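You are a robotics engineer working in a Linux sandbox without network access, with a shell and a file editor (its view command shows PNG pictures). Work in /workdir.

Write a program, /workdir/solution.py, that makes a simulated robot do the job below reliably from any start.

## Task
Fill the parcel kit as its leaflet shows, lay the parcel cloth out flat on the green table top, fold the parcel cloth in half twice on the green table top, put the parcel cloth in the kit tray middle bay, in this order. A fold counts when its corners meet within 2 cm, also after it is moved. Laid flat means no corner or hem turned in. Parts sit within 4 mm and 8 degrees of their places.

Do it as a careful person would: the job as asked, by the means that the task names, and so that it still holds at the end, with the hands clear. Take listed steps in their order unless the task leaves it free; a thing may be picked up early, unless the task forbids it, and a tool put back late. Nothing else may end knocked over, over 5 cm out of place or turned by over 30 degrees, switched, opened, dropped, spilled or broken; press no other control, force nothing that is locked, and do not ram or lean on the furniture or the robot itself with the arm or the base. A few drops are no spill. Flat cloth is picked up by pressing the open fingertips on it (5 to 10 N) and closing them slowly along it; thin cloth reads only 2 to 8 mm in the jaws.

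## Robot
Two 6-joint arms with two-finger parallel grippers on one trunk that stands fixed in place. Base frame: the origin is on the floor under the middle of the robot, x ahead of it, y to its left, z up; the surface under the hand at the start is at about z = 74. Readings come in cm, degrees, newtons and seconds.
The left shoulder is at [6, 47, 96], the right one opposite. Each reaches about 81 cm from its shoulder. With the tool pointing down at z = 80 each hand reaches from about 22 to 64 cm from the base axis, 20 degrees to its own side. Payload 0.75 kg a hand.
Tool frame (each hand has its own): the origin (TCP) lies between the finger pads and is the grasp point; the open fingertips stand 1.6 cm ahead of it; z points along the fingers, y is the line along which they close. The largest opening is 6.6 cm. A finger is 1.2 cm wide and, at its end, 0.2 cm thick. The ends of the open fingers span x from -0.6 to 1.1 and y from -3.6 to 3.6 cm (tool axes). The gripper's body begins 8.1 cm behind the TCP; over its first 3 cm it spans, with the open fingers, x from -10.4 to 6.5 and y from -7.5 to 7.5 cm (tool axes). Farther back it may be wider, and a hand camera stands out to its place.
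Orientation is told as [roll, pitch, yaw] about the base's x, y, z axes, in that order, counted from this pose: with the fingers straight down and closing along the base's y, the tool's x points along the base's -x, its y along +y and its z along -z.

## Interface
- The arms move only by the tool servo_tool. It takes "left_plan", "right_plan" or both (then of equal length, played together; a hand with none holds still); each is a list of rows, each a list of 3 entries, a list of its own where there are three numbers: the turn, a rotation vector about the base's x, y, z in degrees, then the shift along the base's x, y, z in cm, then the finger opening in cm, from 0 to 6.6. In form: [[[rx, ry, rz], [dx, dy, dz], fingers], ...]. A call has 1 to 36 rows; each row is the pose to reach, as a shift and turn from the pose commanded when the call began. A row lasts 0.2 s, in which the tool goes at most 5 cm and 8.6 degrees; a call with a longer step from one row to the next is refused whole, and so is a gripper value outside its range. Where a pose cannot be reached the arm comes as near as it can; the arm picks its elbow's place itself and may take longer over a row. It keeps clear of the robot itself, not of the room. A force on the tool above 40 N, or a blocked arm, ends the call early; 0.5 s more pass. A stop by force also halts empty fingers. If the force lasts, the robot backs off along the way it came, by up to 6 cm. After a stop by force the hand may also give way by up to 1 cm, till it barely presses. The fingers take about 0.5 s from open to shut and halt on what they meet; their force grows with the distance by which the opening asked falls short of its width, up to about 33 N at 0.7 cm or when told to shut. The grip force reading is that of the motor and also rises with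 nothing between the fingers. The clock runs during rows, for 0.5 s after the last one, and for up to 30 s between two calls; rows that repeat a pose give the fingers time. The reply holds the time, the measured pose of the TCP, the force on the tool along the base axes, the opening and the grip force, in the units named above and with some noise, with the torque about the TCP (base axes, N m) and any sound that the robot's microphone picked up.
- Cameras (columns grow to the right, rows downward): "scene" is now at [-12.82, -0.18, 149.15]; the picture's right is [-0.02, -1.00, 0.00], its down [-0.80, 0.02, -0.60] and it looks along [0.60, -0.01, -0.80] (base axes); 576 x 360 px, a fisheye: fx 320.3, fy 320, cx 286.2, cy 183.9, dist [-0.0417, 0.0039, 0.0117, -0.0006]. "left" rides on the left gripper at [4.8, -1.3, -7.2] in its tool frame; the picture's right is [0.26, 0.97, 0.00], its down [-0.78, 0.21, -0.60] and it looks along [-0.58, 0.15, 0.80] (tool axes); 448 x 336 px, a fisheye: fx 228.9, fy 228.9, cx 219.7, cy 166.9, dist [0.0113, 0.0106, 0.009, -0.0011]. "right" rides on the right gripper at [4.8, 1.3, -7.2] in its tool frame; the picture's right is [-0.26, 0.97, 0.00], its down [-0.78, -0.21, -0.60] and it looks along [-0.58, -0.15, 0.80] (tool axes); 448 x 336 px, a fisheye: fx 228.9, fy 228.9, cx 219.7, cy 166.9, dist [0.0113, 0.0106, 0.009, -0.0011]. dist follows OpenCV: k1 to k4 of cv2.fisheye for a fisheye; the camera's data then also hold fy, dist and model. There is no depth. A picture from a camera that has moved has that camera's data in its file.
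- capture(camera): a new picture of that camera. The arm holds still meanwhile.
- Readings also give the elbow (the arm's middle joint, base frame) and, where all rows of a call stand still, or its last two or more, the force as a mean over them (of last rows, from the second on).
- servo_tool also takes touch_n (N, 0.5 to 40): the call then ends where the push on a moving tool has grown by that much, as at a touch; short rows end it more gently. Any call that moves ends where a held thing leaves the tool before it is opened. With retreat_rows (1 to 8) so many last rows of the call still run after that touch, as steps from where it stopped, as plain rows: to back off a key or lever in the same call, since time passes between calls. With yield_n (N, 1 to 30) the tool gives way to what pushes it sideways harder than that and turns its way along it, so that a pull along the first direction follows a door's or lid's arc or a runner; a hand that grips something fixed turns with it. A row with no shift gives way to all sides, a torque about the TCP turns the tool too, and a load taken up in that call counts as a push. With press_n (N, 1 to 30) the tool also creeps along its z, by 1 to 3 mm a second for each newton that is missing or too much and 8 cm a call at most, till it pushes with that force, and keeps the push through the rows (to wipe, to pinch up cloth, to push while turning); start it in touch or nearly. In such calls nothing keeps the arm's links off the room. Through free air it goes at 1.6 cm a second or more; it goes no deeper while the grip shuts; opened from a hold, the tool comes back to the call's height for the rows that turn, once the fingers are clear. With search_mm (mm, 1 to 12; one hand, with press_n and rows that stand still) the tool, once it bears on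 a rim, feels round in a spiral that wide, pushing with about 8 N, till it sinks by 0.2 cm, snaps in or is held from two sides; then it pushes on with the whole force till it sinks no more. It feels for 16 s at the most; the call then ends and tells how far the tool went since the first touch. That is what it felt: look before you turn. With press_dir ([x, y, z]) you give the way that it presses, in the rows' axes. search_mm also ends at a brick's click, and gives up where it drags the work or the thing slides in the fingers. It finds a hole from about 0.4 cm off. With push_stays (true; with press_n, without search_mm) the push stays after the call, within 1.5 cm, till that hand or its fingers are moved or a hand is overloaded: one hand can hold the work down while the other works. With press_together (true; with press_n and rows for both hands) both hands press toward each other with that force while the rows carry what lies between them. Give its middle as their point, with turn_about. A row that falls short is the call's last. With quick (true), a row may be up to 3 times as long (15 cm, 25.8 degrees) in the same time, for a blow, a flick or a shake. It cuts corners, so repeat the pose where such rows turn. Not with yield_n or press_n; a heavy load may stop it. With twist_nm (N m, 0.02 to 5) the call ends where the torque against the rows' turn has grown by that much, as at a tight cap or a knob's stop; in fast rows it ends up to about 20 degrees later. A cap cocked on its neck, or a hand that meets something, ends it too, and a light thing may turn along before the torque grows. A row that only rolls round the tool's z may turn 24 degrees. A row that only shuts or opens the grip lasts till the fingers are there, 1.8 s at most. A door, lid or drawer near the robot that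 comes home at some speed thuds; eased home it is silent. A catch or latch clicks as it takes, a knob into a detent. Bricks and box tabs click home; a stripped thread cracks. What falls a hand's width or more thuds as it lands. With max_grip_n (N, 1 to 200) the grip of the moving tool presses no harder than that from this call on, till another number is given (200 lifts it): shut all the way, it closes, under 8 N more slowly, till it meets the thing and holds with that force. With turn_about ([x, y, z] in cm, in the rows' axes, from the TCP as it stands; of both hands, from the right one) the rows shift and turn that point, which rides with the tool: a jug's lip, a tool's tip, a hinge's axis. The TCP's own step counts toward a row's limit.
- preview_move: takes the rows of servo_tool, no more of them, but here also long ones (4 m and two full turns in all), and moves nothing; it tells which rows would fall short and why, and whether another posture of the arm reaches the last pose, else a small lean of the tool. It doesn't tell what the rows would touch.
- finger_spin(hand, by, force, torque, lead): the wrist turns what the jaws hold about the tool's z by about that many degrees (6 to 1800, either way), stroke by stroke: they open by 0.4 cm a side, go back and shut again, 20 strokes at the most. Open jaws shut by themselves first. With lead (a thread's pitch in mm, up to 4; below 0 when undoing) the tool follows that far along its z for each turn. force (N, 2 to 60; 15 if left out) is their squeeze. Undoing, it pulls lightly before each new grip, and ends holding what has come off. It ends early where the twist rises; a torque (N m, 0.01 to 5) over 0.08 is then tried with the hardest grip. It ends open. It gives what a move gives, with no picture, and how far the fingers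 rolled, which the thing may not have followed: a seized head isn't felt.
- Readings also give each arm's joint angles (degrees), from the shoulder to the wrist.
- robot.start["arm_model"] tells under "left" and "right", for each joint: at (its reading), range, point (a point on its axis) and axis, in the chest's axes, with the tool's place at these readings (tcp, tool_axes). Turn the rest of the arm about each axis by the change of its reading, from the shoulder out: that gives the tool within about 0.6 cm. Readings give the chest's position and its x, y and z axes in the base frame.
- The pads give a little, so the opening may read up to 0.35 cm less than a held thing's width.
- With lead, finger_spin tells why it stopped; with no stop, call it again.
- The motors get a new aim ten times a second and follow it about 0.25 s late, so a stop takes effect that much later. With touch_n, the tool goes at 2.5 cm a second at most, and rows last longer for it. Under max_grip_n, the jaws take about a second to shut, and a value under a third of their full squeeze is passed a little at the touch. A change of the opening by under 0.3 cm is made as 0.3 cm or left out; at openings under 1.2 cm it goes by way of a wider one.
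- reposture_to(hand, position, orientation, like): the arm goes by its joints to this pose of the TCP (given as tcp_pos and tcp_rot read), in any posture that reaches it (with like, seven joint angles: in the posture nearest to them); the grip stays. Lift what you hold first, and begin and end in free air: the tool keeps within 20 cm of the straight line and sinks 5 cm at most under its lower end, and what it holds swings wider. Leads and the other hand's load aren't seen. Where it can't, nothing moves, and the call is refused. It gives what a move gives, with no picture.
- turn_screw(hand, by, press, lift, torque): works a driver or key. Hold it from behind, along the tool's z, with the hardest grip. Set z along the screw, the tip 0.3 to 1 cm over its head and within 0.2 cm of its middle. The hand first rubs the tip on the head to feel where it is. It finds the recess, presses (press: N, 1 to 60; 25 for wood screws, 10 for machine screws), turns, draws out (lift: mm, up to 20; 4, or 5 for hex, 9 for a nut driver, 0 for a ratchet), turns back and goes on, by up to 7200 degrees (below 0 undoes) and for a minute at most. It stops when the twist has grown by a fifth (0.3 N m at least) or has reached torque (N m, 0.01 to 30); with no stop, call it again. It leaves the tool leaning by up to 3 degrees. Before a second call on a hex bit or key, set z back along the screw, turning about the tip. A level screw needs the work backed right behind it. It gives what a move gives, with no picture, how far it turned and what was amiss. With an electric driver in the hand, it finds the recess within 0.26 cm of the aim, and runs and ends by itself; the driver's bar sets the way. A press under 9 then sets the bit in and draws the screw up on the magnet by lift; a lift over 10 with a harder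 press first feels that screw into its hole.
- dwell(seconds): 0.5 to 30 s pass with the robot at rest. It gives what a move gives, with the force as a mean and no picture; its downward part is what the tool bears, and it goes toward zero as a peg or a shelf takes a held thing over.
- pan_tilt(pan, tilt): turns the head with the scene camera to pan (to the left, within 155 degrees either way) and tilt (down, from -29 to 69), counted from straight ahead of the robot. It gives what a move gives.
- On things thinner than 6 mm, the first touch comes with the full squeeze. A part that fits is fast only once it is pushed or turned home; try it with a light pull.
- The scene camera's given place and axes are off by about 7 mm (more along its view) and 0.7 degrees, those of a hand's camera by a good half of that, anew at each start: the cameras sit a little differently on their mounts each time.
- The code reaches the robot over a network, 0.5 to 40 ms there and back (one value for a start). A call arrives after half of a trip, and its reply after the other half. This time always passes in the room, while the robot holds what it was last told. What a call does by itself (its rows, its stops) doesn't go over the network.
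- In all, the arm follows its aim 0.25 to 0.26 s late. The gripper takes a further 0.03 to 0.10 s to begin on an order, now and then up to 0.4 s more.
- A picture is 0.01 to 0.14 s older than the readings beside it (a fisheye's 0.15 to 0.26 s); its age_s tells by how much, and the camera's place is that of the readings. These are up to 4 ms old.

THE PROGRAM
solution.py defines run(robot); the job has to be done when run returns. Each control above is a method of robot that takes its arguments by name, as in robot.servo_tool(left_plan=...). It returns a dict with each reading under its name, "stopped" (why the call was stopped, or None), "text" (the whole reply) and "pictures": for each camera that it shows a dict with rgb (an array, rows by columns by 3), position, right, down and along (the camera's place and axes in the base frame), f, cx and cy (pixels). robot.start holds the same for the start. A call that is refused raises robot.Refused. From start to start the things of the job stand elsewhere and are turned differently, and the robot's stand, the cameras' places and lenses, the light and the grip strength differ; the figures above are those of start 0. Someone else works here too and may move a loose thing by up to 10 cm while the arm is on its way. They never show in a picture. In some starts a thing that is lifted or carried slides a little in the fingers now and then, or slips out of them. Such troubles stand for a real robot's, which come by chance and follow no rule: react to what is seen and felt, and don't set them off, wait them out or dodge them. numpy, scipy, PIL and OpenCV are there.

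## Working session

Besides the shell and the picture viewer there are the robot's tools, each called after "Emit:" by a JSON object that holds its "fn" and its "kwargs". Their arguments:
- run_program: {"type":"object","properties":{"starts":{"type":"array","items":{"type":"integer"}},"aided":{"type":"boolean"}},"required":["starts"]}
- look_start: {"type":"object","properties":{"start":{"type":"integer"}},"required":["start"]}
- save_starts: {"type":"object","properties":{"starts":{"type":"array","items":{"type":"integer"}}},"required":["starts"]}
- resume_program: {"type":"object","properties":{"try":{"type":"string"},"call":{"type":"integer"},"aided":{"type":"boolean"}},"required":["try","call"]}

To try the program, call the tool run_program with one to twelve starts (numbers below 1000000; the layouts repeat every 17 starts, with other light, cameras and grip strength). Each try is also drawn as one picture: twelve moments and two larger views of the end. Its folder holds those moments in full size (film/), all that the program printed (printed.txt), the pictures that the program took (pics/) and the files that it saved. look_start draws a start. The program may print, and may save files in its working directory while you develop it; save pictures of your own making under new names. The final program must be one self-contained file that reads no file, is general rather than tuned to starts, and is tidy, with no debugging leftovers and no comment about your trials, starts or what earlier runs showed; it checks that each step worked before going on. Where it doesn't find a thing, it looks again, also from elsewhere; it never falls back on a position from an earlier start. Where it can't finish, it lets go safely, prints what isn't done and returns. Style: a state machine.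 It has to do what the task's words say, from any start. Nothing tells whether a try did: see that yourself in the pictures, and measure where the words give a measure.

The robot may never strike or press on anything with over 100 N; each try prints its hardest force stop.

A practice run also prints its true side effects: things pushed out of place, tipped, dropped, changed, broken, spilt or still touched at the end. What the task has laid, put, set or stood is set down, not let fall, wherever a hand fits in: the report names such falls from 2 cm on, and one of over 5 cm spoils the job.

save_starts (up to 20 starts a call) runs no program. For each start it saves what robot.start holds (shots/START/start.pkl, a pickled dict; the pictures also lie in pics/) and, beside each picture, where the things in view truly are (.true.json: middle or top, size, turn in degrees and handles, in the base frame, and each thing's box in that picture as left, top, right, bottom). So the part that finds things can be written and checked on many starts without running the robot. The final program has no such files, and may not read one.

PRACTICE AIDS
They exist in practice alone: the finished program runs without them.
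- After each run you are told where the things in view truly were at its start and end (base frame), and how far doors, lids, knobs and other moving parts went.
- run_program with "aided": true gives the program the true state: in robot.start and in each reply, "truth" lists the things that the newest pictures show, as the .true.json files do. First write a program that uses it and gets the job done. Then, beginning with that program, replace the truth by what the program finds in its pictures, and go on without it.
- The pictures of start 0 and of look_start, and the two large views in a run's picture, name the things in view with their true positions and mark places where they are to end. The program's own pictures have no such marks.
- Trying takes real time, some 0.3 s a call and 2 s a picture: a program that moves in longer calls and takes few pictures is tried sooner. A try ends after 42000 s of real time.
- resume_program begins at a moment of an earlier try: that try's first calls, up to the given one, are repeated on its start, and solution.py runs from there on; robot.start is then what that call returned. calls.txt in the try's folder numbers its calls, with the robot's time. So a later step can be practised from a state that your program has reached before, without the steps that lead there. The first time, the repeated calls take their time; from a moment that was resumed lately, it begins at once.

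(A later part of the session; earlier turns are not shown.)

```bash
cd /workdir && cat src/h_cloth.py
```

```text
# ---------------------------------------------------------------- laying out, folding and stowing the cloth

class Cloth:
    """Spreads the cloth by its corners, folds it twice, and lays it in the tray.

    It is folded from far to near, then from right to left, so its four corners end at the near left.
    """

    SIZES = ((SHORT, LONG), (LONG, SHORT / 2), (LONG / 2, SHORT / 2))
    BACKS, SIDES = (X, -Y), (Y, -X)
    DUTIES = ("the cloth is not laid flat", "its first fold is not made", "its second fold is not made",
              "it is not in the middle bay")

    def __init__(self, rig, finder):
        self.rig, self.finder = rig, finder
        self.hands = Hands(rig, finder.cloth)
        self.outline = self.expected = None
        self.lengthwise = self.tail = self.opposite = None
        self.rounds = self.folds = self.misses = self.stage = 0

    @property
    def board(self):
        """Where the leaflet begins, behind the place for the cloth."""
        return apply(self.finder.leaflet.T, [[0, -LEAFLET.WIDTH / 2, 0], [0, 8, 0]])[:, 0].min()

    @property
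    def wall(self):
        """Where the tray begins, to the right of the place for the cloth."""
        return apply(self.finder.tray.T, TRAY.pieces()[0])[:, 1].max()

    # ------------------------------------------------------------ looking

    def picture(self, arm=None):
        view = self.rig.picture(arm)
        for thing in (self.finder.leaflet, self.finder.tray):
            for piece in thing.shape.pieces():
                view.hide(apply(thing.T, piece), 2)
        dbg.view(self, view)  # DBG
        return view

    def seen(self, *views):
        return Outline(views, self.finder.front)

    def look(self):
        """Looks at the cloth from both sides, and again wherever its border was hidden."""
        rig, finder = self.rig, self.finder
        points, self.expected = self.expected, None
        for arm in rig.arms:
            arm.grip = OPEN
        if points is None:
            rig.park(*rig.arms)
            finder.overview()
            points = self.seen(self.picture()).rim[::10]
        middle, views = points.mean(0), []
        wanted = {arm: points[np.sign(arm.shoulder[1]) * (points - middle)[:, 1] > -3] for arm in rig.arms}
        for distance in (36, 30, 38):
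            goals = {arm: rig.viewpoint(arm, on_table((own.min(0) + own.max(0)) / 2), distance,
                                        pitches=(-15, -30, -45, 0), points=on_table(own)) for arm, own in wanted.items()}
            goals = {arm: T for arm, T in goals.items() if T is not None}
            crowded = len(goals) == 2 and apart(*(arm.balls(T, OPEN) for arm, T in goals.items())) < 4
            for group in [{arm: T} for arm, T in goals.items()] if crowded else [goals]:
                rig.go_all(({rig.other(arm): rig.other(arm).park for arm in group} if crowded else {}) | group)
                views += [self.picture(arm) for arm in group]
            scene = self.picture()
            self.outline = self.seen(scene, *views)
            hidden = self.outline.rim[~self.outline.sure]
            if len(hidden) < 12:
                break
            hidden = hidden[norm(hidden - hidden[len(hidden) // 2]) < 15]
            wanted = {min(rig.arms, key=lambda arm: norm(arm.shoulder[:2] - hidden.mean(0))): hidden}
        finder.cloth.shape, finder.cloth.T = Heap(self.outline.chart, self.outline.mask), np.eye(4)
        dbg.outline(self, [scene] + views)  # DBG

    def approach(self, grabs, poses):
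        """Brings the hands over their pinches, makes sure that the cloth still lies as it did, and gives what they see."""
        self.hands.hover({arm: shifted(T, -grabs[arm].draw) for arm, T in poses.items()},
                         {arm: grab.opening for arm, grab in grabs.items()})
        now = self.seen(*map(self.picture, grabs))
        inner = cv2.erode(np.uint8(self.outline.mask), np.ones((7, 7))) > 0
        gone = (inner & (now.seen > 0) & (now.values < 0.2)).sum() * Outline.STEP ** 2
        log('gone', gone)  # DBG
        if gone > 15:
            raise Retry("the cloth has been moved")
        return now

    def left_behind(self, arm, ear):
        """Whether a layer still lies at an ear that this hand has lifted."""
        view = self.picture(arm)
        points = ear.start + mesh(np.linspace(-0.5, 2, 8), np.linspace(-0.5, 2, 8)) @ (ear.along, ear.across)
        share = (sample(view.covered(), view.pixel(points)) * view.sees(points)).mean()
        log('behind', share, view.sees(points).mean()); dbg.shots(self, 'peek'); share = dbg.behind(ear.tip, self.folds, share)  # DBG
        return share > 0.3

    def inspect(self):
        """Tells the step that the cloth is ready for."""
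        self.look()
        margins = ((1.2, 2.4), (2.2, 3.5), (2.8, 3.5))[self.folds]
        fault = self.outline.fault(self.SIZES[self.folds], *margins, self.folds == 0)
        if fault and self.folds and dbg.V.get('go on'): log('FAULT', fault); fault = None  # DBG
        if fault:
            print(f"the cloth is not {'folded well' if self.folds else 'flat'} yet: {fault}")
            self.folds = self.misses = 0
        self.stage = 0 if fault else self.folds + 1
        return "spread" if fault else "fold" if self.folds < 2 else "stow"

    # ------------------------------------------------------------ spreading

    def pairs(self):
        """Pairs of corners, the most promising first."""
        found = []
        for a, b in itertools.combinations(self.outline.corners()[:7], 2):
            line = b.point - a.point
            value = (0.12 + a.score) * (0.12 + b.score)
            if max(abs(wrap(a.inward - heading(line))), abs(wrap(b.inward - heading(-line)))) < 25:
                value *= 0.35
            elif self.outline.hem(a.point, b.point) > 0.85 and norm(line) > 22:
                value *= 5 if norm(line) > 36 else 2.5
            if self.lengthwise is not None and abs(wrap(heading(line) - self.lengthwise, 180)) < 20:
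                value *= 3
            if self.opposite is not None:
                held = sum(norm(self.opposite - c.point).min() < 8 for c in (a, b))
                value *= 0.05 if held != 1 else 4 if norm(line) > 35 else 1
            if self.tail is not None:
                value *= 1.25 ** sum((c.point - self.outline.middle) @ self.tail > 4 for c in (a, b))
            if 17 < norm(line) < LONG + 2.5:
                found.append((value, a, b))
        return sorted(found, key=lambda entry: -entry[0])

    @staticmethod
    def corner_grab(corner):
        return Grab(corner.point + 2.3 * turn(2, corner.inward)[:, 0], corner.inward + 90, dbg.V.get('corner opening', 4.2),
                    slack=30 if corner.score > 0.2 else 45)

    def lift_plan(self, corners):
        """The grabs that bring two corners up side by side, and to which side the cloth will trail from them."""
        left, right = self.rig.arms
        grabs = {arm: self.corner_grab(corner) for arm, corner in corners.items()}
        line, middle = grabs[left].point - grabs[right].point, (grabs[left].point + grabs[right].point) / 2
        body = sum(c.score * turn(2, c.inward)[:, 0] for c in corners.values()) + 0.02 * (self.outline.middle - middle)
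        sense, swivel = np.sign(np.cross(body, line)[2]), wrap(90 - heading(line))
        shares = np.array([0, 0.33, 0.66, 1])
        centres = middle + shares[:, None] * (on_table((36, 6)) - middle) + (7 + 25 * shares[:, None]) * Z
        for arm, side in ((left, 1), (right, -1)):
            spin = np.clip(wrap(90 - 90 * sense - 45 * side * sense - corners[arm].inward - swivel), -50, 50)
            grabs[arm].stops = [*(centres + side * 0.46 * turn(2, shares * swivel) @ line),
                                on_table((35 - 12 * sense, 9 + 18 * side), 1)]
            grabs[arm].spins = np.r_[shares, 1] * (swivel + spin)
        return grabs, sense

    def choose(self):
        """The best pair of corners that the hands can take: grabs, plan and side; None if there is none."""
        left, right = self.rig.arms
        pairs, ease, options = self.pairs(), {}, []
        for value, a, b in pairs:
            for corners in ({left: a, right: b}, {left: b, right: a}):
                for key in corners.items():
                    if key not in ease:
                        ease[key] = self.hands.ease(key[0], self.corner_grab(key[1]))
                if unit(corners[left].point - corners[right].point)[1] > -0.45 and value > 0.18 * pairs[0][0]:
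                    options.append((sum(ease[key] for key in corners.items()) / 4 - np.log(value), corners))
        for cost, corners in sorted(options, key=lambda entry: entry[0])[:4]:
            if np.isfinite(cost):
                grabs, sense = self.lift_plan(corners)
                effort, plan = self.hands.plan(grabs)
                log('pair', cost, effort, sense, [(a.name, c.point[:2], c.inward, c.score) for a, c in corners.items()])  # DBG
                if plan:
                    return grabs, plan, sense
        return None

    def hang(self, tips):
        """How far the cloth hangs down from the hand on whose side it is shorter."""
        view, lengths = self.picture(), []
        for tip, other in (tips, tips[::-1]):
            drops = np.arange(45, 15, -0.5)
            points = tip + np.arange(0, 5)[:, None, None] * unit(other - tip) - drops[:, None] * Z
            covered = (sample(view.covered(), view.pixel(points)) * view.sees(points)).mean(0) > 0.3
            lengths.append(drops[covered.argmax()] if covered.any() else SHORT - 2.3)
        log('hang', lengths)  # DBG
        return np.clip(min(lengths), 22, LONG - 1)

    def spread(self):
        """Lifts two corners, stretches the cloth between them and lays it down trailing."""
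        hands = self.hands
        self.rounds += 1
        choice = self.choose()
        if not choice or self.rounds % 6 == 0:
            return "fetch"
        grabs, plan, sense = choice
        self.approach(grabs, plan[0])
        hands.take(grabs, plan[0], dict.fromkeys(grabs, 0.12))
        self.finder.cloth.T = None
        hands.carry(plan[1:-1], 2.5)
        self.lay_out(hands.stretch(plan[-2]), sense)
        return "inspect"

    def lay_out(self, span, sense):
        """Lays down the cloth that hangs between the hands, trailing from them along x with this sense."""
        rig, hands, front = self.rig, self.hands, self.finder.front
        sides = dict(zip(rig.arms, (Y, -Y)))
        long_side = 32.5 < span < 40
        length = SHORT - 3 if span < 40 else 23.0
        if span <= 32.5:
            hands.carry(hands.onward({arm: [on_table((35, 4), 44) + span / 2 * side] for arm, side in sides.items()}), 2.5)
            length = self.hang([apply(arm.tcp, PAD) for arm in rig.arms])
        depth = min(length + 3, SHORT)
        near = np.clip(self.board - SHORT - 4.4, front + 1.3, max(22, front + 1.3)) + (SHORT - depth) / 2
        drag = 3.0 if sense > 0 else np.clip(near - 18.8, 1, 3)
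        for back, aside in itertools.product((0, 1.5, 3.5), (0, -2.5, 3)):
            middle = on_table((near + depth / 2, max(9.3 if span > 32.5 else 6, self.wall + 8 + span / 2) + aside))
            end = middle - sense * (depth / 2 - 3 - back) * X
            way = trailing(end, sense * X, length, drag, length + 3 - depth)
            draws = {arm: 1.5 * (sense * X - side) for arm, side in sides.items()}
            landings = {arm: Grab(end + span / 2 * side - draws[arm], upright_yaw(arm.tcp) + 90, 4.6, draws[arm], 30)
                        for arm, side in sides.items()}
            plan = hands.onward({arm: way + span / 2 * side for arm, side in sides.items()}, landings)
            if plan:
                break
        log('lay', span, sense, near, length, back, aside, plan and list(plan[-1].values()))  # DBG
        hands.lay(landings, plan)
        self.tail, self.opposite = sense * X, end + np.outer((0.5, -0.5), span * Y) if span >= 40 else None
        self.lengthwise = 90 if long_side else 0 if length > 35 and span > 22 else None
        self.expect(middle, X * depth, Y * max(span + 6, 34))

    def expect(self, middle, one, other):
        """Notes a rectangle as the place where the cloth should now be."""
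        shares = mesh(*[np.linspace(-0.54, 0.54, 7)] * 2)
        points = (middle + shares[np.abs(shares).max(1) > 0.5] @ (one, other))[:, :2]
        self.expected = np.maximum(points, (self.finder.front + 0.8, -np.inf))

    def fetch(self):
        """Brings the cloth within reach of both hands, or shakes it up, by taking it with one."""
        rig, hands, options = self.rig, self.hands, []
        middle, shake = self.outline.middle, self.rounds % 6 == 0
        for corner, arm in itertools.product(self.outline.corners()[:7], rig.arms):
            grab = self.corner_grab(corner)
            lead = unit(on_table((36, 3)) - middle)
            end = on_table((36, 3), 1) + 9 * lead
            grab.stops = [grab.point + 6 * Z, *([on_table((33, 3 - 8 * arm.sign), 44)] * shake), end + 6 * Z, end]
            grab.spins = np.zeros(len(grab.stops))
            options.append((hands.ease(arm, grab) / 3 - 3 * unit(corner.point - middle) @ lead - corner.score, arm, grab))
        for _, arm, grab in sorted(options, key=lambda entry: entry[0])[:6]:
            plan = hands.plan({arm: grab})[1]
            if plan:
                log('fetch', arm.name, grab.point, grab.stops[-1])  # DBG
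                self.approach({arm: grab}, plan[0])
                hands.take({arm: grab}, plan[0], {arm: 0.12})
                self.finder.cloth.T = self.lengthwise = self.tail = self.opposite = None
                hands.carry(plan[1:], 2.5)
                hands.release([arm])
                return "inspect"
        raise Retry("no hand reaches the cloth")

    def put_down(self):
        """After a mishap: lowers what the hands still hold onto the middle of the table, and frees them."""
        rig, hands = self.rig, self.hands
        arms, self.expected = hands.holding, None
        for arm in rig.arms:
            if arm not in arms:
                rig.fingers({arm: max(arm.width, 3.0)})
                rig.rise(arm)
        if len(arms) == 1:
            rig.park(rig.other(arms[0]))
        tips = np.array([apply(arm.tcp, PAD) for arm in arms])
        if arms and (tips[:, 2].max() > TABLE + 4 or tips[:, 1].max() < self.wall):
            middle, height = tips.mean(0), tips[:, 2].max() - TABLE
            offsets = (tips - middle) * (1, 1, 0)
            offsets *= 15 / max(15, norm(offsets[0]))
            lifts = [on_table(middle, 36), on_table((38, 2), 36)] * int(middle[1] < self.wall + 5)
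            for x, y in ((29, 6), (33, 9), (27, 0), (36, 3)):
                way = np.array((lifts or [on_table((42, y), min(height, 36))])
                               + [on_table((x + 7, y), min(height, 36) / 2 + 1), on_table((x, y), 1)])
                plan = hands.onward({arm: way + offset for arm, offset in zip(arms, offsets)})
                if plan:
                    hands.carry(plan)
                    break
            self.lengthwise = self.tail = self.opposite = None
        if arms:
            hands.release(arms)

    # ------------------------------------------------------------ folding

    def ears(self, tips, along, angles):
        """Each hand's ear at the two corners of an end, from which the cloth lies along; the left hand's come first."""
        across = unit(tips[0] - tips[1])
        along = np.cross(across, Z) * np.sign(np.cross(across, Z) @ along)
        if self.folds and dbg.V.get('single') and angles[1] is None: return {self.rig.left: Ear(tips[0], along, -across, 0, (1.1, dbg.V['single']))}  # DBG
        return {arm: Ear(tip, along, inward, angle, [(0.8, 1.1)[self.folds]] * 2)
                for arm, tip, inward, angle in zip(self.rig.arms, tips, (-across, across), angles)}

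    def fold_grabs(self, tips, angles, tail):
        """The grabs that lift the corners at tips, draw the other end to tail, and carry the corners over to it."""
        back, length = self.BACKS[self.folds], self.SIZES[self.folds][0]
        opening = min(OPEN, dbg.V.get('openings', (4.4, 5.5))[self.folds] + 0.5 * self.misses)
        ears, targets, grabs = self.ears(tips, -back, angles), self.ears(tail, back, angles), {}
        for arm, ear in ears.items():
            grab, end = ear.pinch(opening), targets[arm].at(opening)
            hem = (end - targets[arm].tip) @ back
            free = length / 2 - hem
            way = np.array([(free + 0.3, free + 0.16 * (length - hem)), (free + 0.3, free + 0.7), (5.5, 6.5)])
            grab.stops = np.vstack([grab.shut + 3 * ear.along + 6 * Z, end + way @ (back, Z)])
            grab.spins = wrap(heading(-targets[arm].way) - grab.closing) * np.array([0.25, 0.5, 0.5, 0.5])
            grab.landing, grabs[arm] = targets[arm].brush(opening, 2 + 2 * self.folds), grab
        return grabs

    def fold_ways(self):
        """Ways to fold, each with what speaks against it: the corners to lift, their ears' angles, the tail's place."""
        quad, back, side = self.outline.quad(), self.BACKS[self.folds], self.SIDES[self.folds]
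        sides, (length, width) = np.roll(quad, -1, 0) - quad, self.SIZES[self.folds]
        for k in range(4):
            tip = self.outline.tip(quad[k], unit(sides[k]), -unit(sides[k - 1]), 5, 1.8)
            quad[k] = quad[k] if tip is None else tip
        order = np.argsort(-quad @ back)
        tips, start = np.array(sorted(quad[order[:2]], key=lambda tip: -tip @ side)), quad[order[2:]].mean(0)
        if abs(norm(tips[0] - tips[1]) - width) > 4 or abs(unit(tips[0] - tips[1]) @ back) > 0.4:
            return
        if self.folds:
            places = [(start[0], y) for y in (6, 3, 9, 0) if y - length / 2 > self.wall + 2]
        else:
            places = [(max(x, start[0] + 1), start[1]) for x in (29.5, 27.5, 31.5)]
        ends = np.outer((0.5, -0.5), min(width, norm(tips[0] - tips[1])) * side)
        if self.folds and dbg.V.get('single'): yield 0, tips, (0, None), np.array(sorted(quad[order[2:]], key=lambda tip: -tip @ side)); return  # DBG
        angles = dbg.V.get('angles', ((45, 25, 0), (0, 20)))[self.folds]
        for choice in itertools.product(enumerate(angles), enumerate(angles), enumerate(places)):
            ranks, (left, right, place) = zip(*choice)
            yield np.dot(ranks, (2.5, 2.5, 1.2)), tips, (left, right), on_table(place) + ends

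    def corner_near(self, views, guess, along, across, reach):
        """The corner with edges in these directions that the views show within reach of a guess; else nan."""
        try:
            now = Outline(views, self.finder.front, guess)
        except Retry:
            return guess * np.nan
        rim = on_table(now.rim[now.sure & (norm(now.rim - guess[:2]) < reach)])
        point = rim[(rim @ (along + across)).argmin()] if len(rim) else guess
        tip = now.tip(point, along, across, 4.5, 1.2)
        log('corner', guess[:2], point[:2], tip)  # DBG
        return tip if tip is not None and norm(tip - point) < 1.5 else guess * np.nan

    def tail_corners(self, guesses, reach):
        """The tail's corners, near these guesses, while the hands hold up the other end; and how many are seen."""
        arms, back, across = self.hands.holding, self.BACKS[self.folds], unit(guesses[0] - guesses[1])
        away = np.mean([apply(arm.tcp, PAD) for arm in arms], 0) - guesses.mean(0)
        hem = guesses + away - (away @ across) * across
        sheet = np.vstack([hem - 1.5 * back, hem + 2.5 * back, hem + 2.5 * Z])
        views = [self.picture(arm) for arm in (*arms, None)]
        for view in views:
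            view.hide(np.vstack([sheet, on_table(sheet)]), 2)
        moves = np.array([self.corner_near(views, guess, back, inward, reach)
                          for guess, inward in zip(guesses, (-across, across))]) - guesses
        dbg.status('tail'); [dbg.snap('tail%d' % k, v, [guesses + np.nan_to_num(moves)]) for k, v in enumerate(views)]  # DBG
        known = np.isfinite(moves).all(1, keepdims=True)
        return guesses + np.where(known, moves, np.nansum(moves, 0)), known.sum()

    def fold(self):
        """Lifts one end by its corners, draws the other within reach of both hands, and lays the corners on its corners."""
        rig, hands, back, best = self.rig, self.hands, self.BACKS[self.folds], (np.inf,)
        for drawback, *way in sorted(self.fold_ways(), key=lambda way: way[0]):
            if best[0] > drawback + 5:
                cost, plan = hands.plan(self.fold_grabs(*way))
                log('fold way', way[0][:, :2].round(1).tolist(), way[1], way[2].mean(0)[:2], cost)  # DBG
                best = min(best, (cost + drawback, plan, *way), key=lambda entry: entry[0])
        if len(best) == 1:
            print("the hands do not reach an end of the cloth")
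            self.folds = 0
            return "spread"
        _, plan, tips, angles, tail = best
        log('fold plan', angles, tail.mean(0)[:2], [list(p.values()) for p in (plan[0], plan[-1])])  # DBG
        planned = self.fold_grabs(tips, angles, tail)
        now = self.approach(planned, plan[0])
        for k, ear in enumerate(self.ears(tips, -back, angles).values()):
            tip = now.tip(ear.tip, ear.along, ear.across, 4, 1.2)
            log('hover tip', tips[k][:2], tip)  # DBG
            tips[k] = tips[k] if tip is None else tip
        dbg.status('before fold')  # DBG
        ears, grabs = self.ears(tips, -back, angles), self.fold_grabs(tips, angles, tail)
        poses = {arm: shifted(T, grabs[arm].shut - planned[arm].shut) for arm, T in plan[0].items()}
        hands.take(grabs, poses, {rig.left: (0.12, 0.3)[self.folds], rig.right: 0.12}, 10 + self.folds)
        pads = {arm: contact(T) for arm, T in poses.items()}
        wider = {arm: (grabs[arm].opening - planned[arm].opening) * ear.way for arm, ear in ears.items()}
        stops = [{arm: shifted(T, wider[arm]) @ pose(PAD - pads[arm]) for arm, T in stop.items()} for stop in plan[1:-1]]
        hands.carry(stops[:1])
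        if self.folds and self.left_behind(rig.left, ears[rig.left]):
            return self.put_back(grabs, {arm: shifted(T, wider[arm]) for arm, T in poses.items()})
        self.finder.cloth.T = None
        hands.carry(stops[1:3], 1.6)
        tips = self.near_tail(tail, stops[3])
        brushes = {arm: ear.brush(grabs[arm].opening - 0.2, 2 + 2 * self.folds)
                   for arm, ear in self.ears(tips, back, angles).items()}
        plan = hands.onward(dict.fromkeys(brushes, ()), brushes)
        log('close', tips[:, :2].round(2).tolist(), plan and list(plan[-1].values()))  # DBG
        if not plan:
            raise Retry("the hands do not reach the corners of the tail")
        hands.flip(brushes, plan[0], pads)
        self.smooth(tips, angles)
        self.folds, self.misses = self.folds + 1, 0
        return "inspect"

    def near_tail(self, tail, stop):
        """Carries the held end on to this stop just short of the tail, and gives the tail's corners."""
        tips, seen = self.tail_corners(tail, 6)
        self.hands.carry([{arm: shifted(T, (tips - tail).mean(0)) for arm, T in stop.items()}], 1.5, free=True)
        tips, again = self.tail_corners(tips, 2.5 if seen else 6)
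        if not seen + again or abs(norm(tips[0] - tips[1]) - self.SIZES[self.folds][1]) > 2.5:
            raise Retry("the corners of the tail are not seen")
        return tips

    def smooth(self, tips, angles):
        """Wipes the corners and the hem that have been laid over onto these tips."""
        back, length = self.BACKS[self.folds], self.SIZES[self.folds][0]
        if angles[1] is None: self.hands.wipe([self.ears(tips, back, angles)[self.rig.left].wipe()]); angles = (30, 30); self.hands.wipe([e.wipe(7.3) for e in self.ears(tips, back, angles).values()])  # DBG
        ears = self.ears(tips, back, angles).values()
        self.hands.wipe([ear.wipe() for ear in ears])
        if not self.folds:
            self.hands.wipe([Ear(ear.tip, ear.along, ear.across, 0, (0.8, 12)).wipe() for ear in ears])
        self.expect(tips.mean(0) + length / 4 * back, length / 2 * back, tips[0] - tips[1])

    def put_back(self, grabs, poses):
        """Undoes pinches that have left a layer behind."""
        print("a layer of the cloth was left behind")
        self.hands.lay(grabs, [poses])
        self.expected, self.misses = self.outline.rim[::10], self.misses + 1
        return "inspect"

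    # ------------------------------------------------------------ stowing

    def stow(self):
        """Takes the packet with one finger on its four corners, which keeps them together, and trails it into the bay."""
        rig, hands, finder, arm = self.rig, self.hands, self.finder, self.rig.right
        quad = self.outline.quad()
        finder.follow(finder.tray, rig.picture())
        k = (quad @ sum(self.BACKS)).argmin()
        corner, middle = quad[k], quad.mean(0)
        across, along = unit(np.array(sorted((quad[k - 1] - corner, quad[k - 3] - corner), key=norm)))
        angles = dbg.V.get('stow', (40, 15, 70))
        options = []
        for number, sense in itertools.product(range(len(angles)), (1, -1)):
            ear = Ear(corner, along, across, angles[(self.misses + number) % len(angles)], (1.6, 1.6))
            grab = ear.pinch(OPEN, -1)
            swivel = wrap(heading(sense * finder.tray.T[:, 0]) - heading(along))
            R, away = turn(2, swivel), unit(middle - grab.shut)
            hang = ((quad - ear.at(OPEN)) @ away).max()
            place = apply(finder.tray.T, (TRAY.FLOOR + 0.2) * Z) + R @ (grab.point - middle)
            grab.landing = Grab(place, grab.closing + swivel, OPEN, R @ grab.draw)
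            way = trailing(grab.landing.shut, R @ away, hang, 4)
            high = [on_table(point, hang + 14) for point in (middle, (middle + way[0]) / 2, way[0])]
            grab.stops = np.array([grab.shut + 6 * away + 8 * Z, grab.shut + 7 * away + (hang + 5) * Z, *high, *way])
            grab.spins = swivel * np.r_[0, 0, 0.2, 0.6, np.ones(len(way) + 1)]
            cost, plan = hands.plan({arm: grab})
            log('stow way', number, sense, cost)  # DBG
            options.append((cost + 6 * number + abs(swivel) / 180, plan, {arm: grab}, ear))
        _, plan, grabs, ear = min(options, key=lambda entry: entry[0])
        if not plan:
            raise Retry("the right hand cannot take the packet to the tray")
        log('stow', corner, grabs[arm].point, grabs[arm].closing, [plan[0][arm], plan[-1][arm]])  # DBG
        self.approach(grabs, plan[0])
        hands.take(grabs, plan[0], {arm: 0.4}, 12)
        hands.carry(plan[1:2])
        if self.left_behind(arm, ear):
            return self.put_back(grabs, plan[0])
        finder.cloth.T = None
        hands.carry(plan[2:7])
        dbg.shots(self, 'hanging')  # DBG
        hands.lay({arm: grabs[arm].landing}, plan[7:])
        return "check"

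    def check(self):
        """Looks whether the packet lies in the middle bay, inside its walls."""
        rig, tray = self.rig, self.finder.tray
        floor = apply(tray.T, mesh(np.linspace(-7, 7, 15), np.linspace(-5, 5, 11), [TRAY.FLOOR + 1]))
        walls = apply(tray.T, TRAY.lines[np.abs(TRAY.lines[:, 1]) < 10, :3])
        goal = rig.viewpoint(rig.right, pos(tray.T), 28, pitches=(-30, -15, -45, 0), points=walls)
        if goal is not None:
            rig.go(rig.right, goal)
        view = rig.picture(rig.right)
        filled, covered = ((sample(view.share("cloth", "white", "tinted"), view.pixel(points)) > 0.5)[view.sees(points)]
                           for points in (floor, walls))
        log('check', filled.sum(), len(filled), covered.sum(), len(covered)); dbg.view(self, view, 'check'); dbg.status('stowed')  # DBG
        if filled.sum() < 0.4 * len(filled) + 1:
            raise Retry("the packet is not in the middle bay")
        self.stage = len(self.DUTIES)
        return "finish"
```

```bash
cd /workdir && cat src/d_rig.py
```

```text
# ---------------------------------------------------------------- the robot in its room

class Thing:
    """Something on the table or in a hand; T is None while its place is not known."""

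    def __init__(self, shape, T=None):
        self.shape, self.T, self.placed = shape, T, False
        self.handled = 0

    def distance(self, points):
        return self.shape.distance(apply(inv(self.T), points))

    @property
    def middle(self):
        return apply(self.T, self.shape.length / 2 * Z) if isinstance(self.shape, Part) else pos(self.T)

    @property
    def top(self):
        return TABLE + (27 if self.shape is LEAFLET else 10)

    @property
    def standing(self):
        return self.T[2, 2] > 0.9


class Rig:
    """Moves the arms clear of what is known to stand about, and takes pictures."""

    def __init__(self, robot):
        self.robot = robot
        self.arms = self.left, self.right = [Arm(name, robot.start) for name in ("left", "right")]
        self.things = []
        self.calibration = self.reference = None

    def other(self, arm):
        return self.left if arm is self.right else self.right

    def call(self, name, **arguments):
        try:
            reply = getattr(self.robot, name)(**arguments)
        except self.robot.Refused as refusal:
            raise Retry(f"{name} was refused: {refusal}")
        dbg.STATE['n'] += 1; dbg.STATE['t'] = reply.get('time', dbg.STATE['t']); dbg.STATE['truth'] = reply.get('truth') or dbg.STATE.get('truth')  # DBG
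        if name == 'servo_tool' and reply['text'].split('time:')[0].strip(): log('TEXT', reply.get('stopped'), reply['text'].split('time:')[0][:300])  # DBG
        if "left_tcp_pos" in reply:
            for arm in self.arms:
                arm.read(reply)
                if reply.get("stopped"):
                    arm.resync()
        return reply

    # ------------------------------------------------------------ moving

    def follow(self, paths, free=True, openings=None, cloth=None, **options):
        """Plays joint paths together, the fingers going evenly to any openings; free: nothing is to be touched.

        With cloth ("held" or "pressed") the move goes on after a finger has lost touch with it.
        """
        count = max(len(path) for path in paths.values()) + 1
        grips = {arm: np.full(count, arm.grip) for arm in paths}
        for arm, opening in (openings or {}).items():
            arm.grip = opening
            grips[arm] = np.interp(np.arange(count), (-1, count - 2), (arm.width, opening)).clip(0, OPEN)
        paths = {arm: np.vstack([path] + [path[-1]] * (count - len(path))) for arm, path in paths.items()}
        plans = {arm: arm.commands(path) for arm, path in paths.items()}
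        starts, done = {arm: arm.joints for arm in paths}, 0
        while done < count:
            rows = {arm: self.rows(arm, poses[done:done + 36], grips[arm][done:]) for arm, poses in plans.items()}
            length = min(len(r) for r in rows.values())
            reply = self.call("servo_tool", **{arm.name + "_plan": r[:length] for arm, r in rows.items()}, **options)
            slip = cloth and re.search(r"row (\d+).*left the tool", reply["stopped"] or "")
            if slip:
                for arm in paths if cloth == "pressed" else ():
                    arm.command = arm.fk(arm.q)
                done += max(1, min(int(slip[1]), length - 1))
                continue
            if reply["stopped"]:
                return reply["stopped"]
            for arm, r in rows.items():
                spin, shift, _ = r[length - 1]
                arm.command = pose(pos(arm.command) + shift, rot(spin) @ arm.command[:3, :3])
            done += length
            if any(norm(pos(arm.command) - pos(arm.fk(arm.q))) > 5 for arm in paths):
                for arm in paths:
                    arm.resync()
                return "the arm fell short"
        for arm, path in paths.items():
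            if free:
                arm.learn(path[-1] - (path[-4] if count > 3 else starts[arm]))
        return None

    @staticmethod
    def rows(arm, poses, grips):
        """Servo rows to as many of these poses as one call can take."""
        rows, last = [], np.zeros(6)
        for T, grip in zip(poses, grips):
            row = np.r_[rotvec(T[:3, :3] @ arm.command[:3, :3].T), pos(T) - pos(arm.command)]
            excess = max(norm(row[:3] - last[:3]) / 8.4, norm(row[3:] - last[3:]) / 4.9)
            if excess > 1 and rows:
                break
            last = row / max(excess, 1)
            rows.append([last[:3].tolist(), last[3:].tolist(), float(grip)])
        return rows

    def must(self, paths, **options):
        stopped = self.follow(paths, **options)
        if stopped:
            raise Retry(f"a move was stopped: {stopped}")

    def slide(self, arm, *poses, step=3.0, **options):
        """Moves the tool straight through these poses."""
        self.must({arm: self.way(arm, poses, step)}, **options)

    @staticmethod
    def way(arm, poses, step):
        path = np.vstack([arm.line(A, B, step) for A, B in zip([arm.tcp, *poses], poses)])
        if np.abs(np.diff(np.vstack([arm.joints, path]), axis=0)).max() > 40:
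            raise Retry(f"the {arm.name} arm cannot go that way")
        return path

    def glide(self, stops, step=2.0, **options):
        """Moves the tools in step with each other, each straight through its list of poses."""
        stops = {arm: [arm.tcp, *poses] for arm, poses in stops.items()}
        legs = {arm: [(A, pos(B) - pos(A), rotvec(B[:3, :3] @ A[:3, :3].T)) for A, B in zip(poses, poses[1:])]
                for arm, poses in stops.items()}
        rows = np.max([[max(norm(shift) / step, norm(spin) / 6, 1e-3) for _, shift, spin in own]
                       for own in legs.values()], 0)
        ends = np.r_[0, np.cumsum(rows)]
        moments = np.interp(eased(ends[-1]) * ends[-1], ends, np.arange(len(ends)))
        paths = {}
        for arm, own in legs.items():
            index = np.minimum(moments.astype(int), len(own) - 1)
            poses = [pose(pos(own[k][0]) + s * own[k][1], rot(s * own[k][2]) @ own[k][0][:3, :3])
                     for k, s in zip(index, moments - index)]
            paths[arm] = arm.ik(np.array(poses))[0]
            if np.abs(np.diff(np.vstack([arm.joints, paths[arm]]), axis=0)).max() > 40:
                raise Retry(f"the {arm.name} arm cannot go that way")
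        self.must(paths, **options)

    def settle(self, arm, T, point=(0, 0, 0), within=0.06):
        """Corrects the last bit, until this point of the tool is over its place at T."""
        for _ in range(4):
            miss = apply(arm.tcp, point) - apply(T, point)
            log('settle', miss) if VERBOSE else 0  # DBG
            if norm(miss * (1, 1, 0.3)) < within:
                return
            self.must({arm: arm.ik(T)[0][None]})

    def fingers(self, openings, force=200, step=OPEN):
        """Opens or shuts the fingers by so many cm a row; tells whether nothing stopped them."""
        for attempt in range(3):
            count = int(np.ceil(max(abs(opening - arm.width) for arm, opening in openings.items()) / step))
            plans = {}
            for arm, opening in openings.items():
                arm.grip = float(np.clip(opening, 0, OPEN))
                widths = np.r_[np.linspace(min(arm.width, OPEN), arm.grip, count + 1)[1:], arm.grip].clip(0)
                plans[arm.name + "_plan"] = [[[0, 0, 0], [0, 0, 0], width] for width in widths.tolist()]
            if not self.call("servo_tool", max_grip_n=force, **plans)["stopped"]:
                return attempt == 0
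        raise Retry("the fingers keep being stopped")

    # ------------------------------------------------------------ keeping clear

    def clearance(self, arm, poses, opening=None, ignore=(), alone=False, loaded=False):
        """For each tool pose, the arm's least distance from the things, the stand and the other arm."""
        centres, radii = arm.balls(poses, max(arm.width, arm.grip) if opening is None else opening)
        allowance = 2.0 * (radii == 0)
        if loaded and arm.load:
            skin = arm.load.shape.skin
            centres = np.concatenate([centres, apply(poses @ arm.held, skin)], -2)
            radii, allowance = (np.r_[values, np.zeros(len(skin))] for values in (radii, allowance))
        above = (centres[..., 2] - radii - TABLE + allowance).min(-1)
        gaps = box_distance(centres - np.mean(STAND, 0), (STAND[1] - STAND[0]) / 2)
        carried = [a.load for a in self.arms]
        for thing in self.things:
            if thing.T is not None and thing not in ignore and thing not in carried:
                near = centres[..., 2] - radii < thing.top + 4
                gaps[near] = np.minimum(gaps[near], thing.distance(centres[near]))
        least = np.minimum((gaps - radii).min(-1), above)
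        other = self.other(arm)
        if not alone and norm(pos(other.tcp) - pos(other.park)) > 8:
            least = np.minimum(least, apart((centres, radii), other.balls(other.tcp, other.width)))
        return least

    def effort(self, arm, poses, starts, opening, ignore):
        """What it costs to bring the tool from starts to poses; infinite where it cannot."""
        (q, margin), (q_start, margin_start) = arm.ik(poses), arm.ik(starts)
        margin = np.minimum(margin, margin_start)
        able = (margin > 1) & (np.abs(q - q_start).max(-1) < 60)
        gaps = np.full(len(poses), np.inf)
        for share in (0,) if starts is poses else (0, 0.25, 1):
            if able.any():
                ways = shifted(poses[able], share * (pos(starts) - pos(poses))[able])
                gaps[able] = np.minimum(gaps[able], self.clearance(arm, ways, opening, ignore, alone=True))
                able &= gaps > 0.05
        return np.where(able, 1.2 * np.maximum(0, 1.8 - gaps) ** 2 + np.maximum(0, 1 - margin / 10)
                        + np.abs(q[:, 5] - arm.joints[5]) / 250, np.inf)

    def route(self, arm, goal, ignore=()):
        """A joint path to the goal that keeps clear of everything."""
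        here, end = arm.tcp, arm.ik(goal)[0]
        ends = self.clearance(arm, np.array([here, goal]), ignore=ignore, loaded=True)

        def raised(T, height):
            inward = np.arange(0, 13, 2)[:, None] * unit((arm.shoulder - pos(T)) * (1, 1, 0))
            poses = shifted(T, (max(0, height - T[2, 3]) * Z + inward) * (height > T[2, 3]))
            return poses[(arm.ik(poses)[1] > -1).argmax()]

        def ways():
            yield arm.sweep(arm.joints, end)
            middles = [None] + [arm.ik(pose(arm.shoulder + turn(2, yaw) @ (out, 0, up), tool(yaw)))[0]
                                for out, up in ((28, 8), (22, 14)) for yaw in
                                heading(pos(np.array([here, goal])) - arm.shoulder)]
            for middle, height in itertools.product(middles, (89, 94, 99, 104, 110)):
                A, B = raised(here, height), raised(goal, height)
                stops, margins = arm.ik(np.array([A, B]))
                if margins.min() > -2:
                    stops = stops if middle is None else [stops[0], middle, stops[1]]
                    yield np.vstack([arm.line(here, A)] * int(A[2, 3] > here[2, 3])
                                    + [arm.sweep(a, b) for a, b in zip(stops, stops[1:])]
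                                    + [arm.line(B, goal)] * int(B[2, 3] > goal[2, 3]))

        best = (-np.inf, None)
        for path in ways():
            fine = np.vstack([path, (path + np.vstack([arm.joints, path[:-1]])) / 2])
            poses = arm.fk(fine)
            wanted = np.minimum(3.0, np.min([gap + 0.12 * norm(pos(poses) - pos(T))
                                             for gap, T in zip(ends, (here, goal))], 0))
            spare = (self.clearance(arm, poses, ignore=ignore, loaded=True) - wanted).min()
            if spare > -0.3:
                return path
            best = max(best, (spare, path), key=lambda entry: entry[0])
        log('route: tight', best[0], ends, here, goal)  # DBG
        if best[0] < -1.5:
            raise Retry(f"no free way for the {arm.name} arm")
        return best[1]

    def go(self, arm, goal, ignore=()):
        self.must({arm: self.route(arm, goal, ignore)})

    def go_all(self, goals):
        """Moves the arms to their goals, together where their ways keep apart."""
        if len(goals) == 2:
            try:
                paths = {arm: self.route(arm, goal) for arm, goal in goals.items()}
            except Retry:
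                paths = None
            if paths:
                rows = np.arange(max(map(len, paths.values())))
                balls = [arm.balls(arm.fk(path[np.minimum(rows, len(path) - 1)]), OPEN) for arm, path in paths.items()]
                if apart(*balls).min() > 3:
                    return self.must(paths)
        for arm in sorted(goals, key=lambda a: -self.clearance(a, goals[a][None])[0]):
            self.go(arm, goals[arm])

    def rise(self, arm):
        """Lifts the tool out from among the things."""
        T = arm.tcp
        if T[2, 3] < 88:
            way = unit(Z - T[:3, 2]) * (90 - T[2, 3])
            self.follow({arm: self.way(arm, [shifted(T, way)], 2.0)})

    def park(self, *arms):
        self.go_all({arm: arm.park for arm in arms if norm(pos(arm.tcp) - pos(arm.park)) > 3})

    # ------------------------------------------------------------ looking

    def picture(self, arm=None):
        """A view from this arm's camera, or from the head."""
        name = arm.name if arm else "scene"
        picture = self.call("capture", camera=name)["pictures"][name]
        if arm:
            view = View(picture, arm.tcp @ arm.mount, self.reference)
            view.arm, view.q = arm, arm.q
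            view.hide_fingers(arm.tcp, arm.width)
            if arm.width > OPEN - 0.2:
                arm.sight = copy.copy(view)
                view.hidden = view.hidden.copy()
        else:
            self.calibration = self.calibration or Calibration(self.arms, camera_pose(picture))
            view = View(picture, self.calibration.scene, self.reference)
            self.reference = view.reference
        for seen in self.arms:
            if seen is not arm:
                centres, radii = seen.balls(seen.tcp, seen.width)
                view.hide_balls(centres, np.maximum(radii, 0.5))
        return view

    def viewpoint(self, arm, target, distance, yaws=range(-165, 181, 15), pitches=(15, 0, 30, -15, -30, -45),
                  rolls=(0,), points=None):
        """A tool pose from which the camera has the target, and most of the points, in the free part of its picture."""
        angles = mesh(yaws, pitches, rolls)
        R = tool(*angles.T)
        poses = pose(target - R @ (distance * unit(np.array([-0.25, 0, 1])) + pos(arm.mount)), R)
        q, margin = arm.ik(poses)
        cost = (np.abs(q - arm.joints).max(1) / 90 + np.abs(angles[:, 1] - pitches[0]) / 30
                + 100 * (margin < 3) + 100 * (self.clearance(arm, poses, loaded=True) < 3))
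        for k in np.flatnonzero(cost < 100) if points is not None else ():
            arm.sight.frame = poses[k] @ arm.mount
            cost[k] += 20 * (1 - arm.sight.sees(points).mean())
        return poses[cost.argmin()] if cost.min() < 100 else None


def apart(one, two):
    """The least gap between two sets of balls."""
    (a, ra), (b, rb) = one, two
    square = (a * a).sum(-1)[..., None] + (b * b).sum(-1)[..., None, :] - 2 * a @ np.swapaxes(b, -1, -2)
    return (np.sqrt(np.maximum(square, 0)) - ra[:, None] - rb).min((-1, -2))
```

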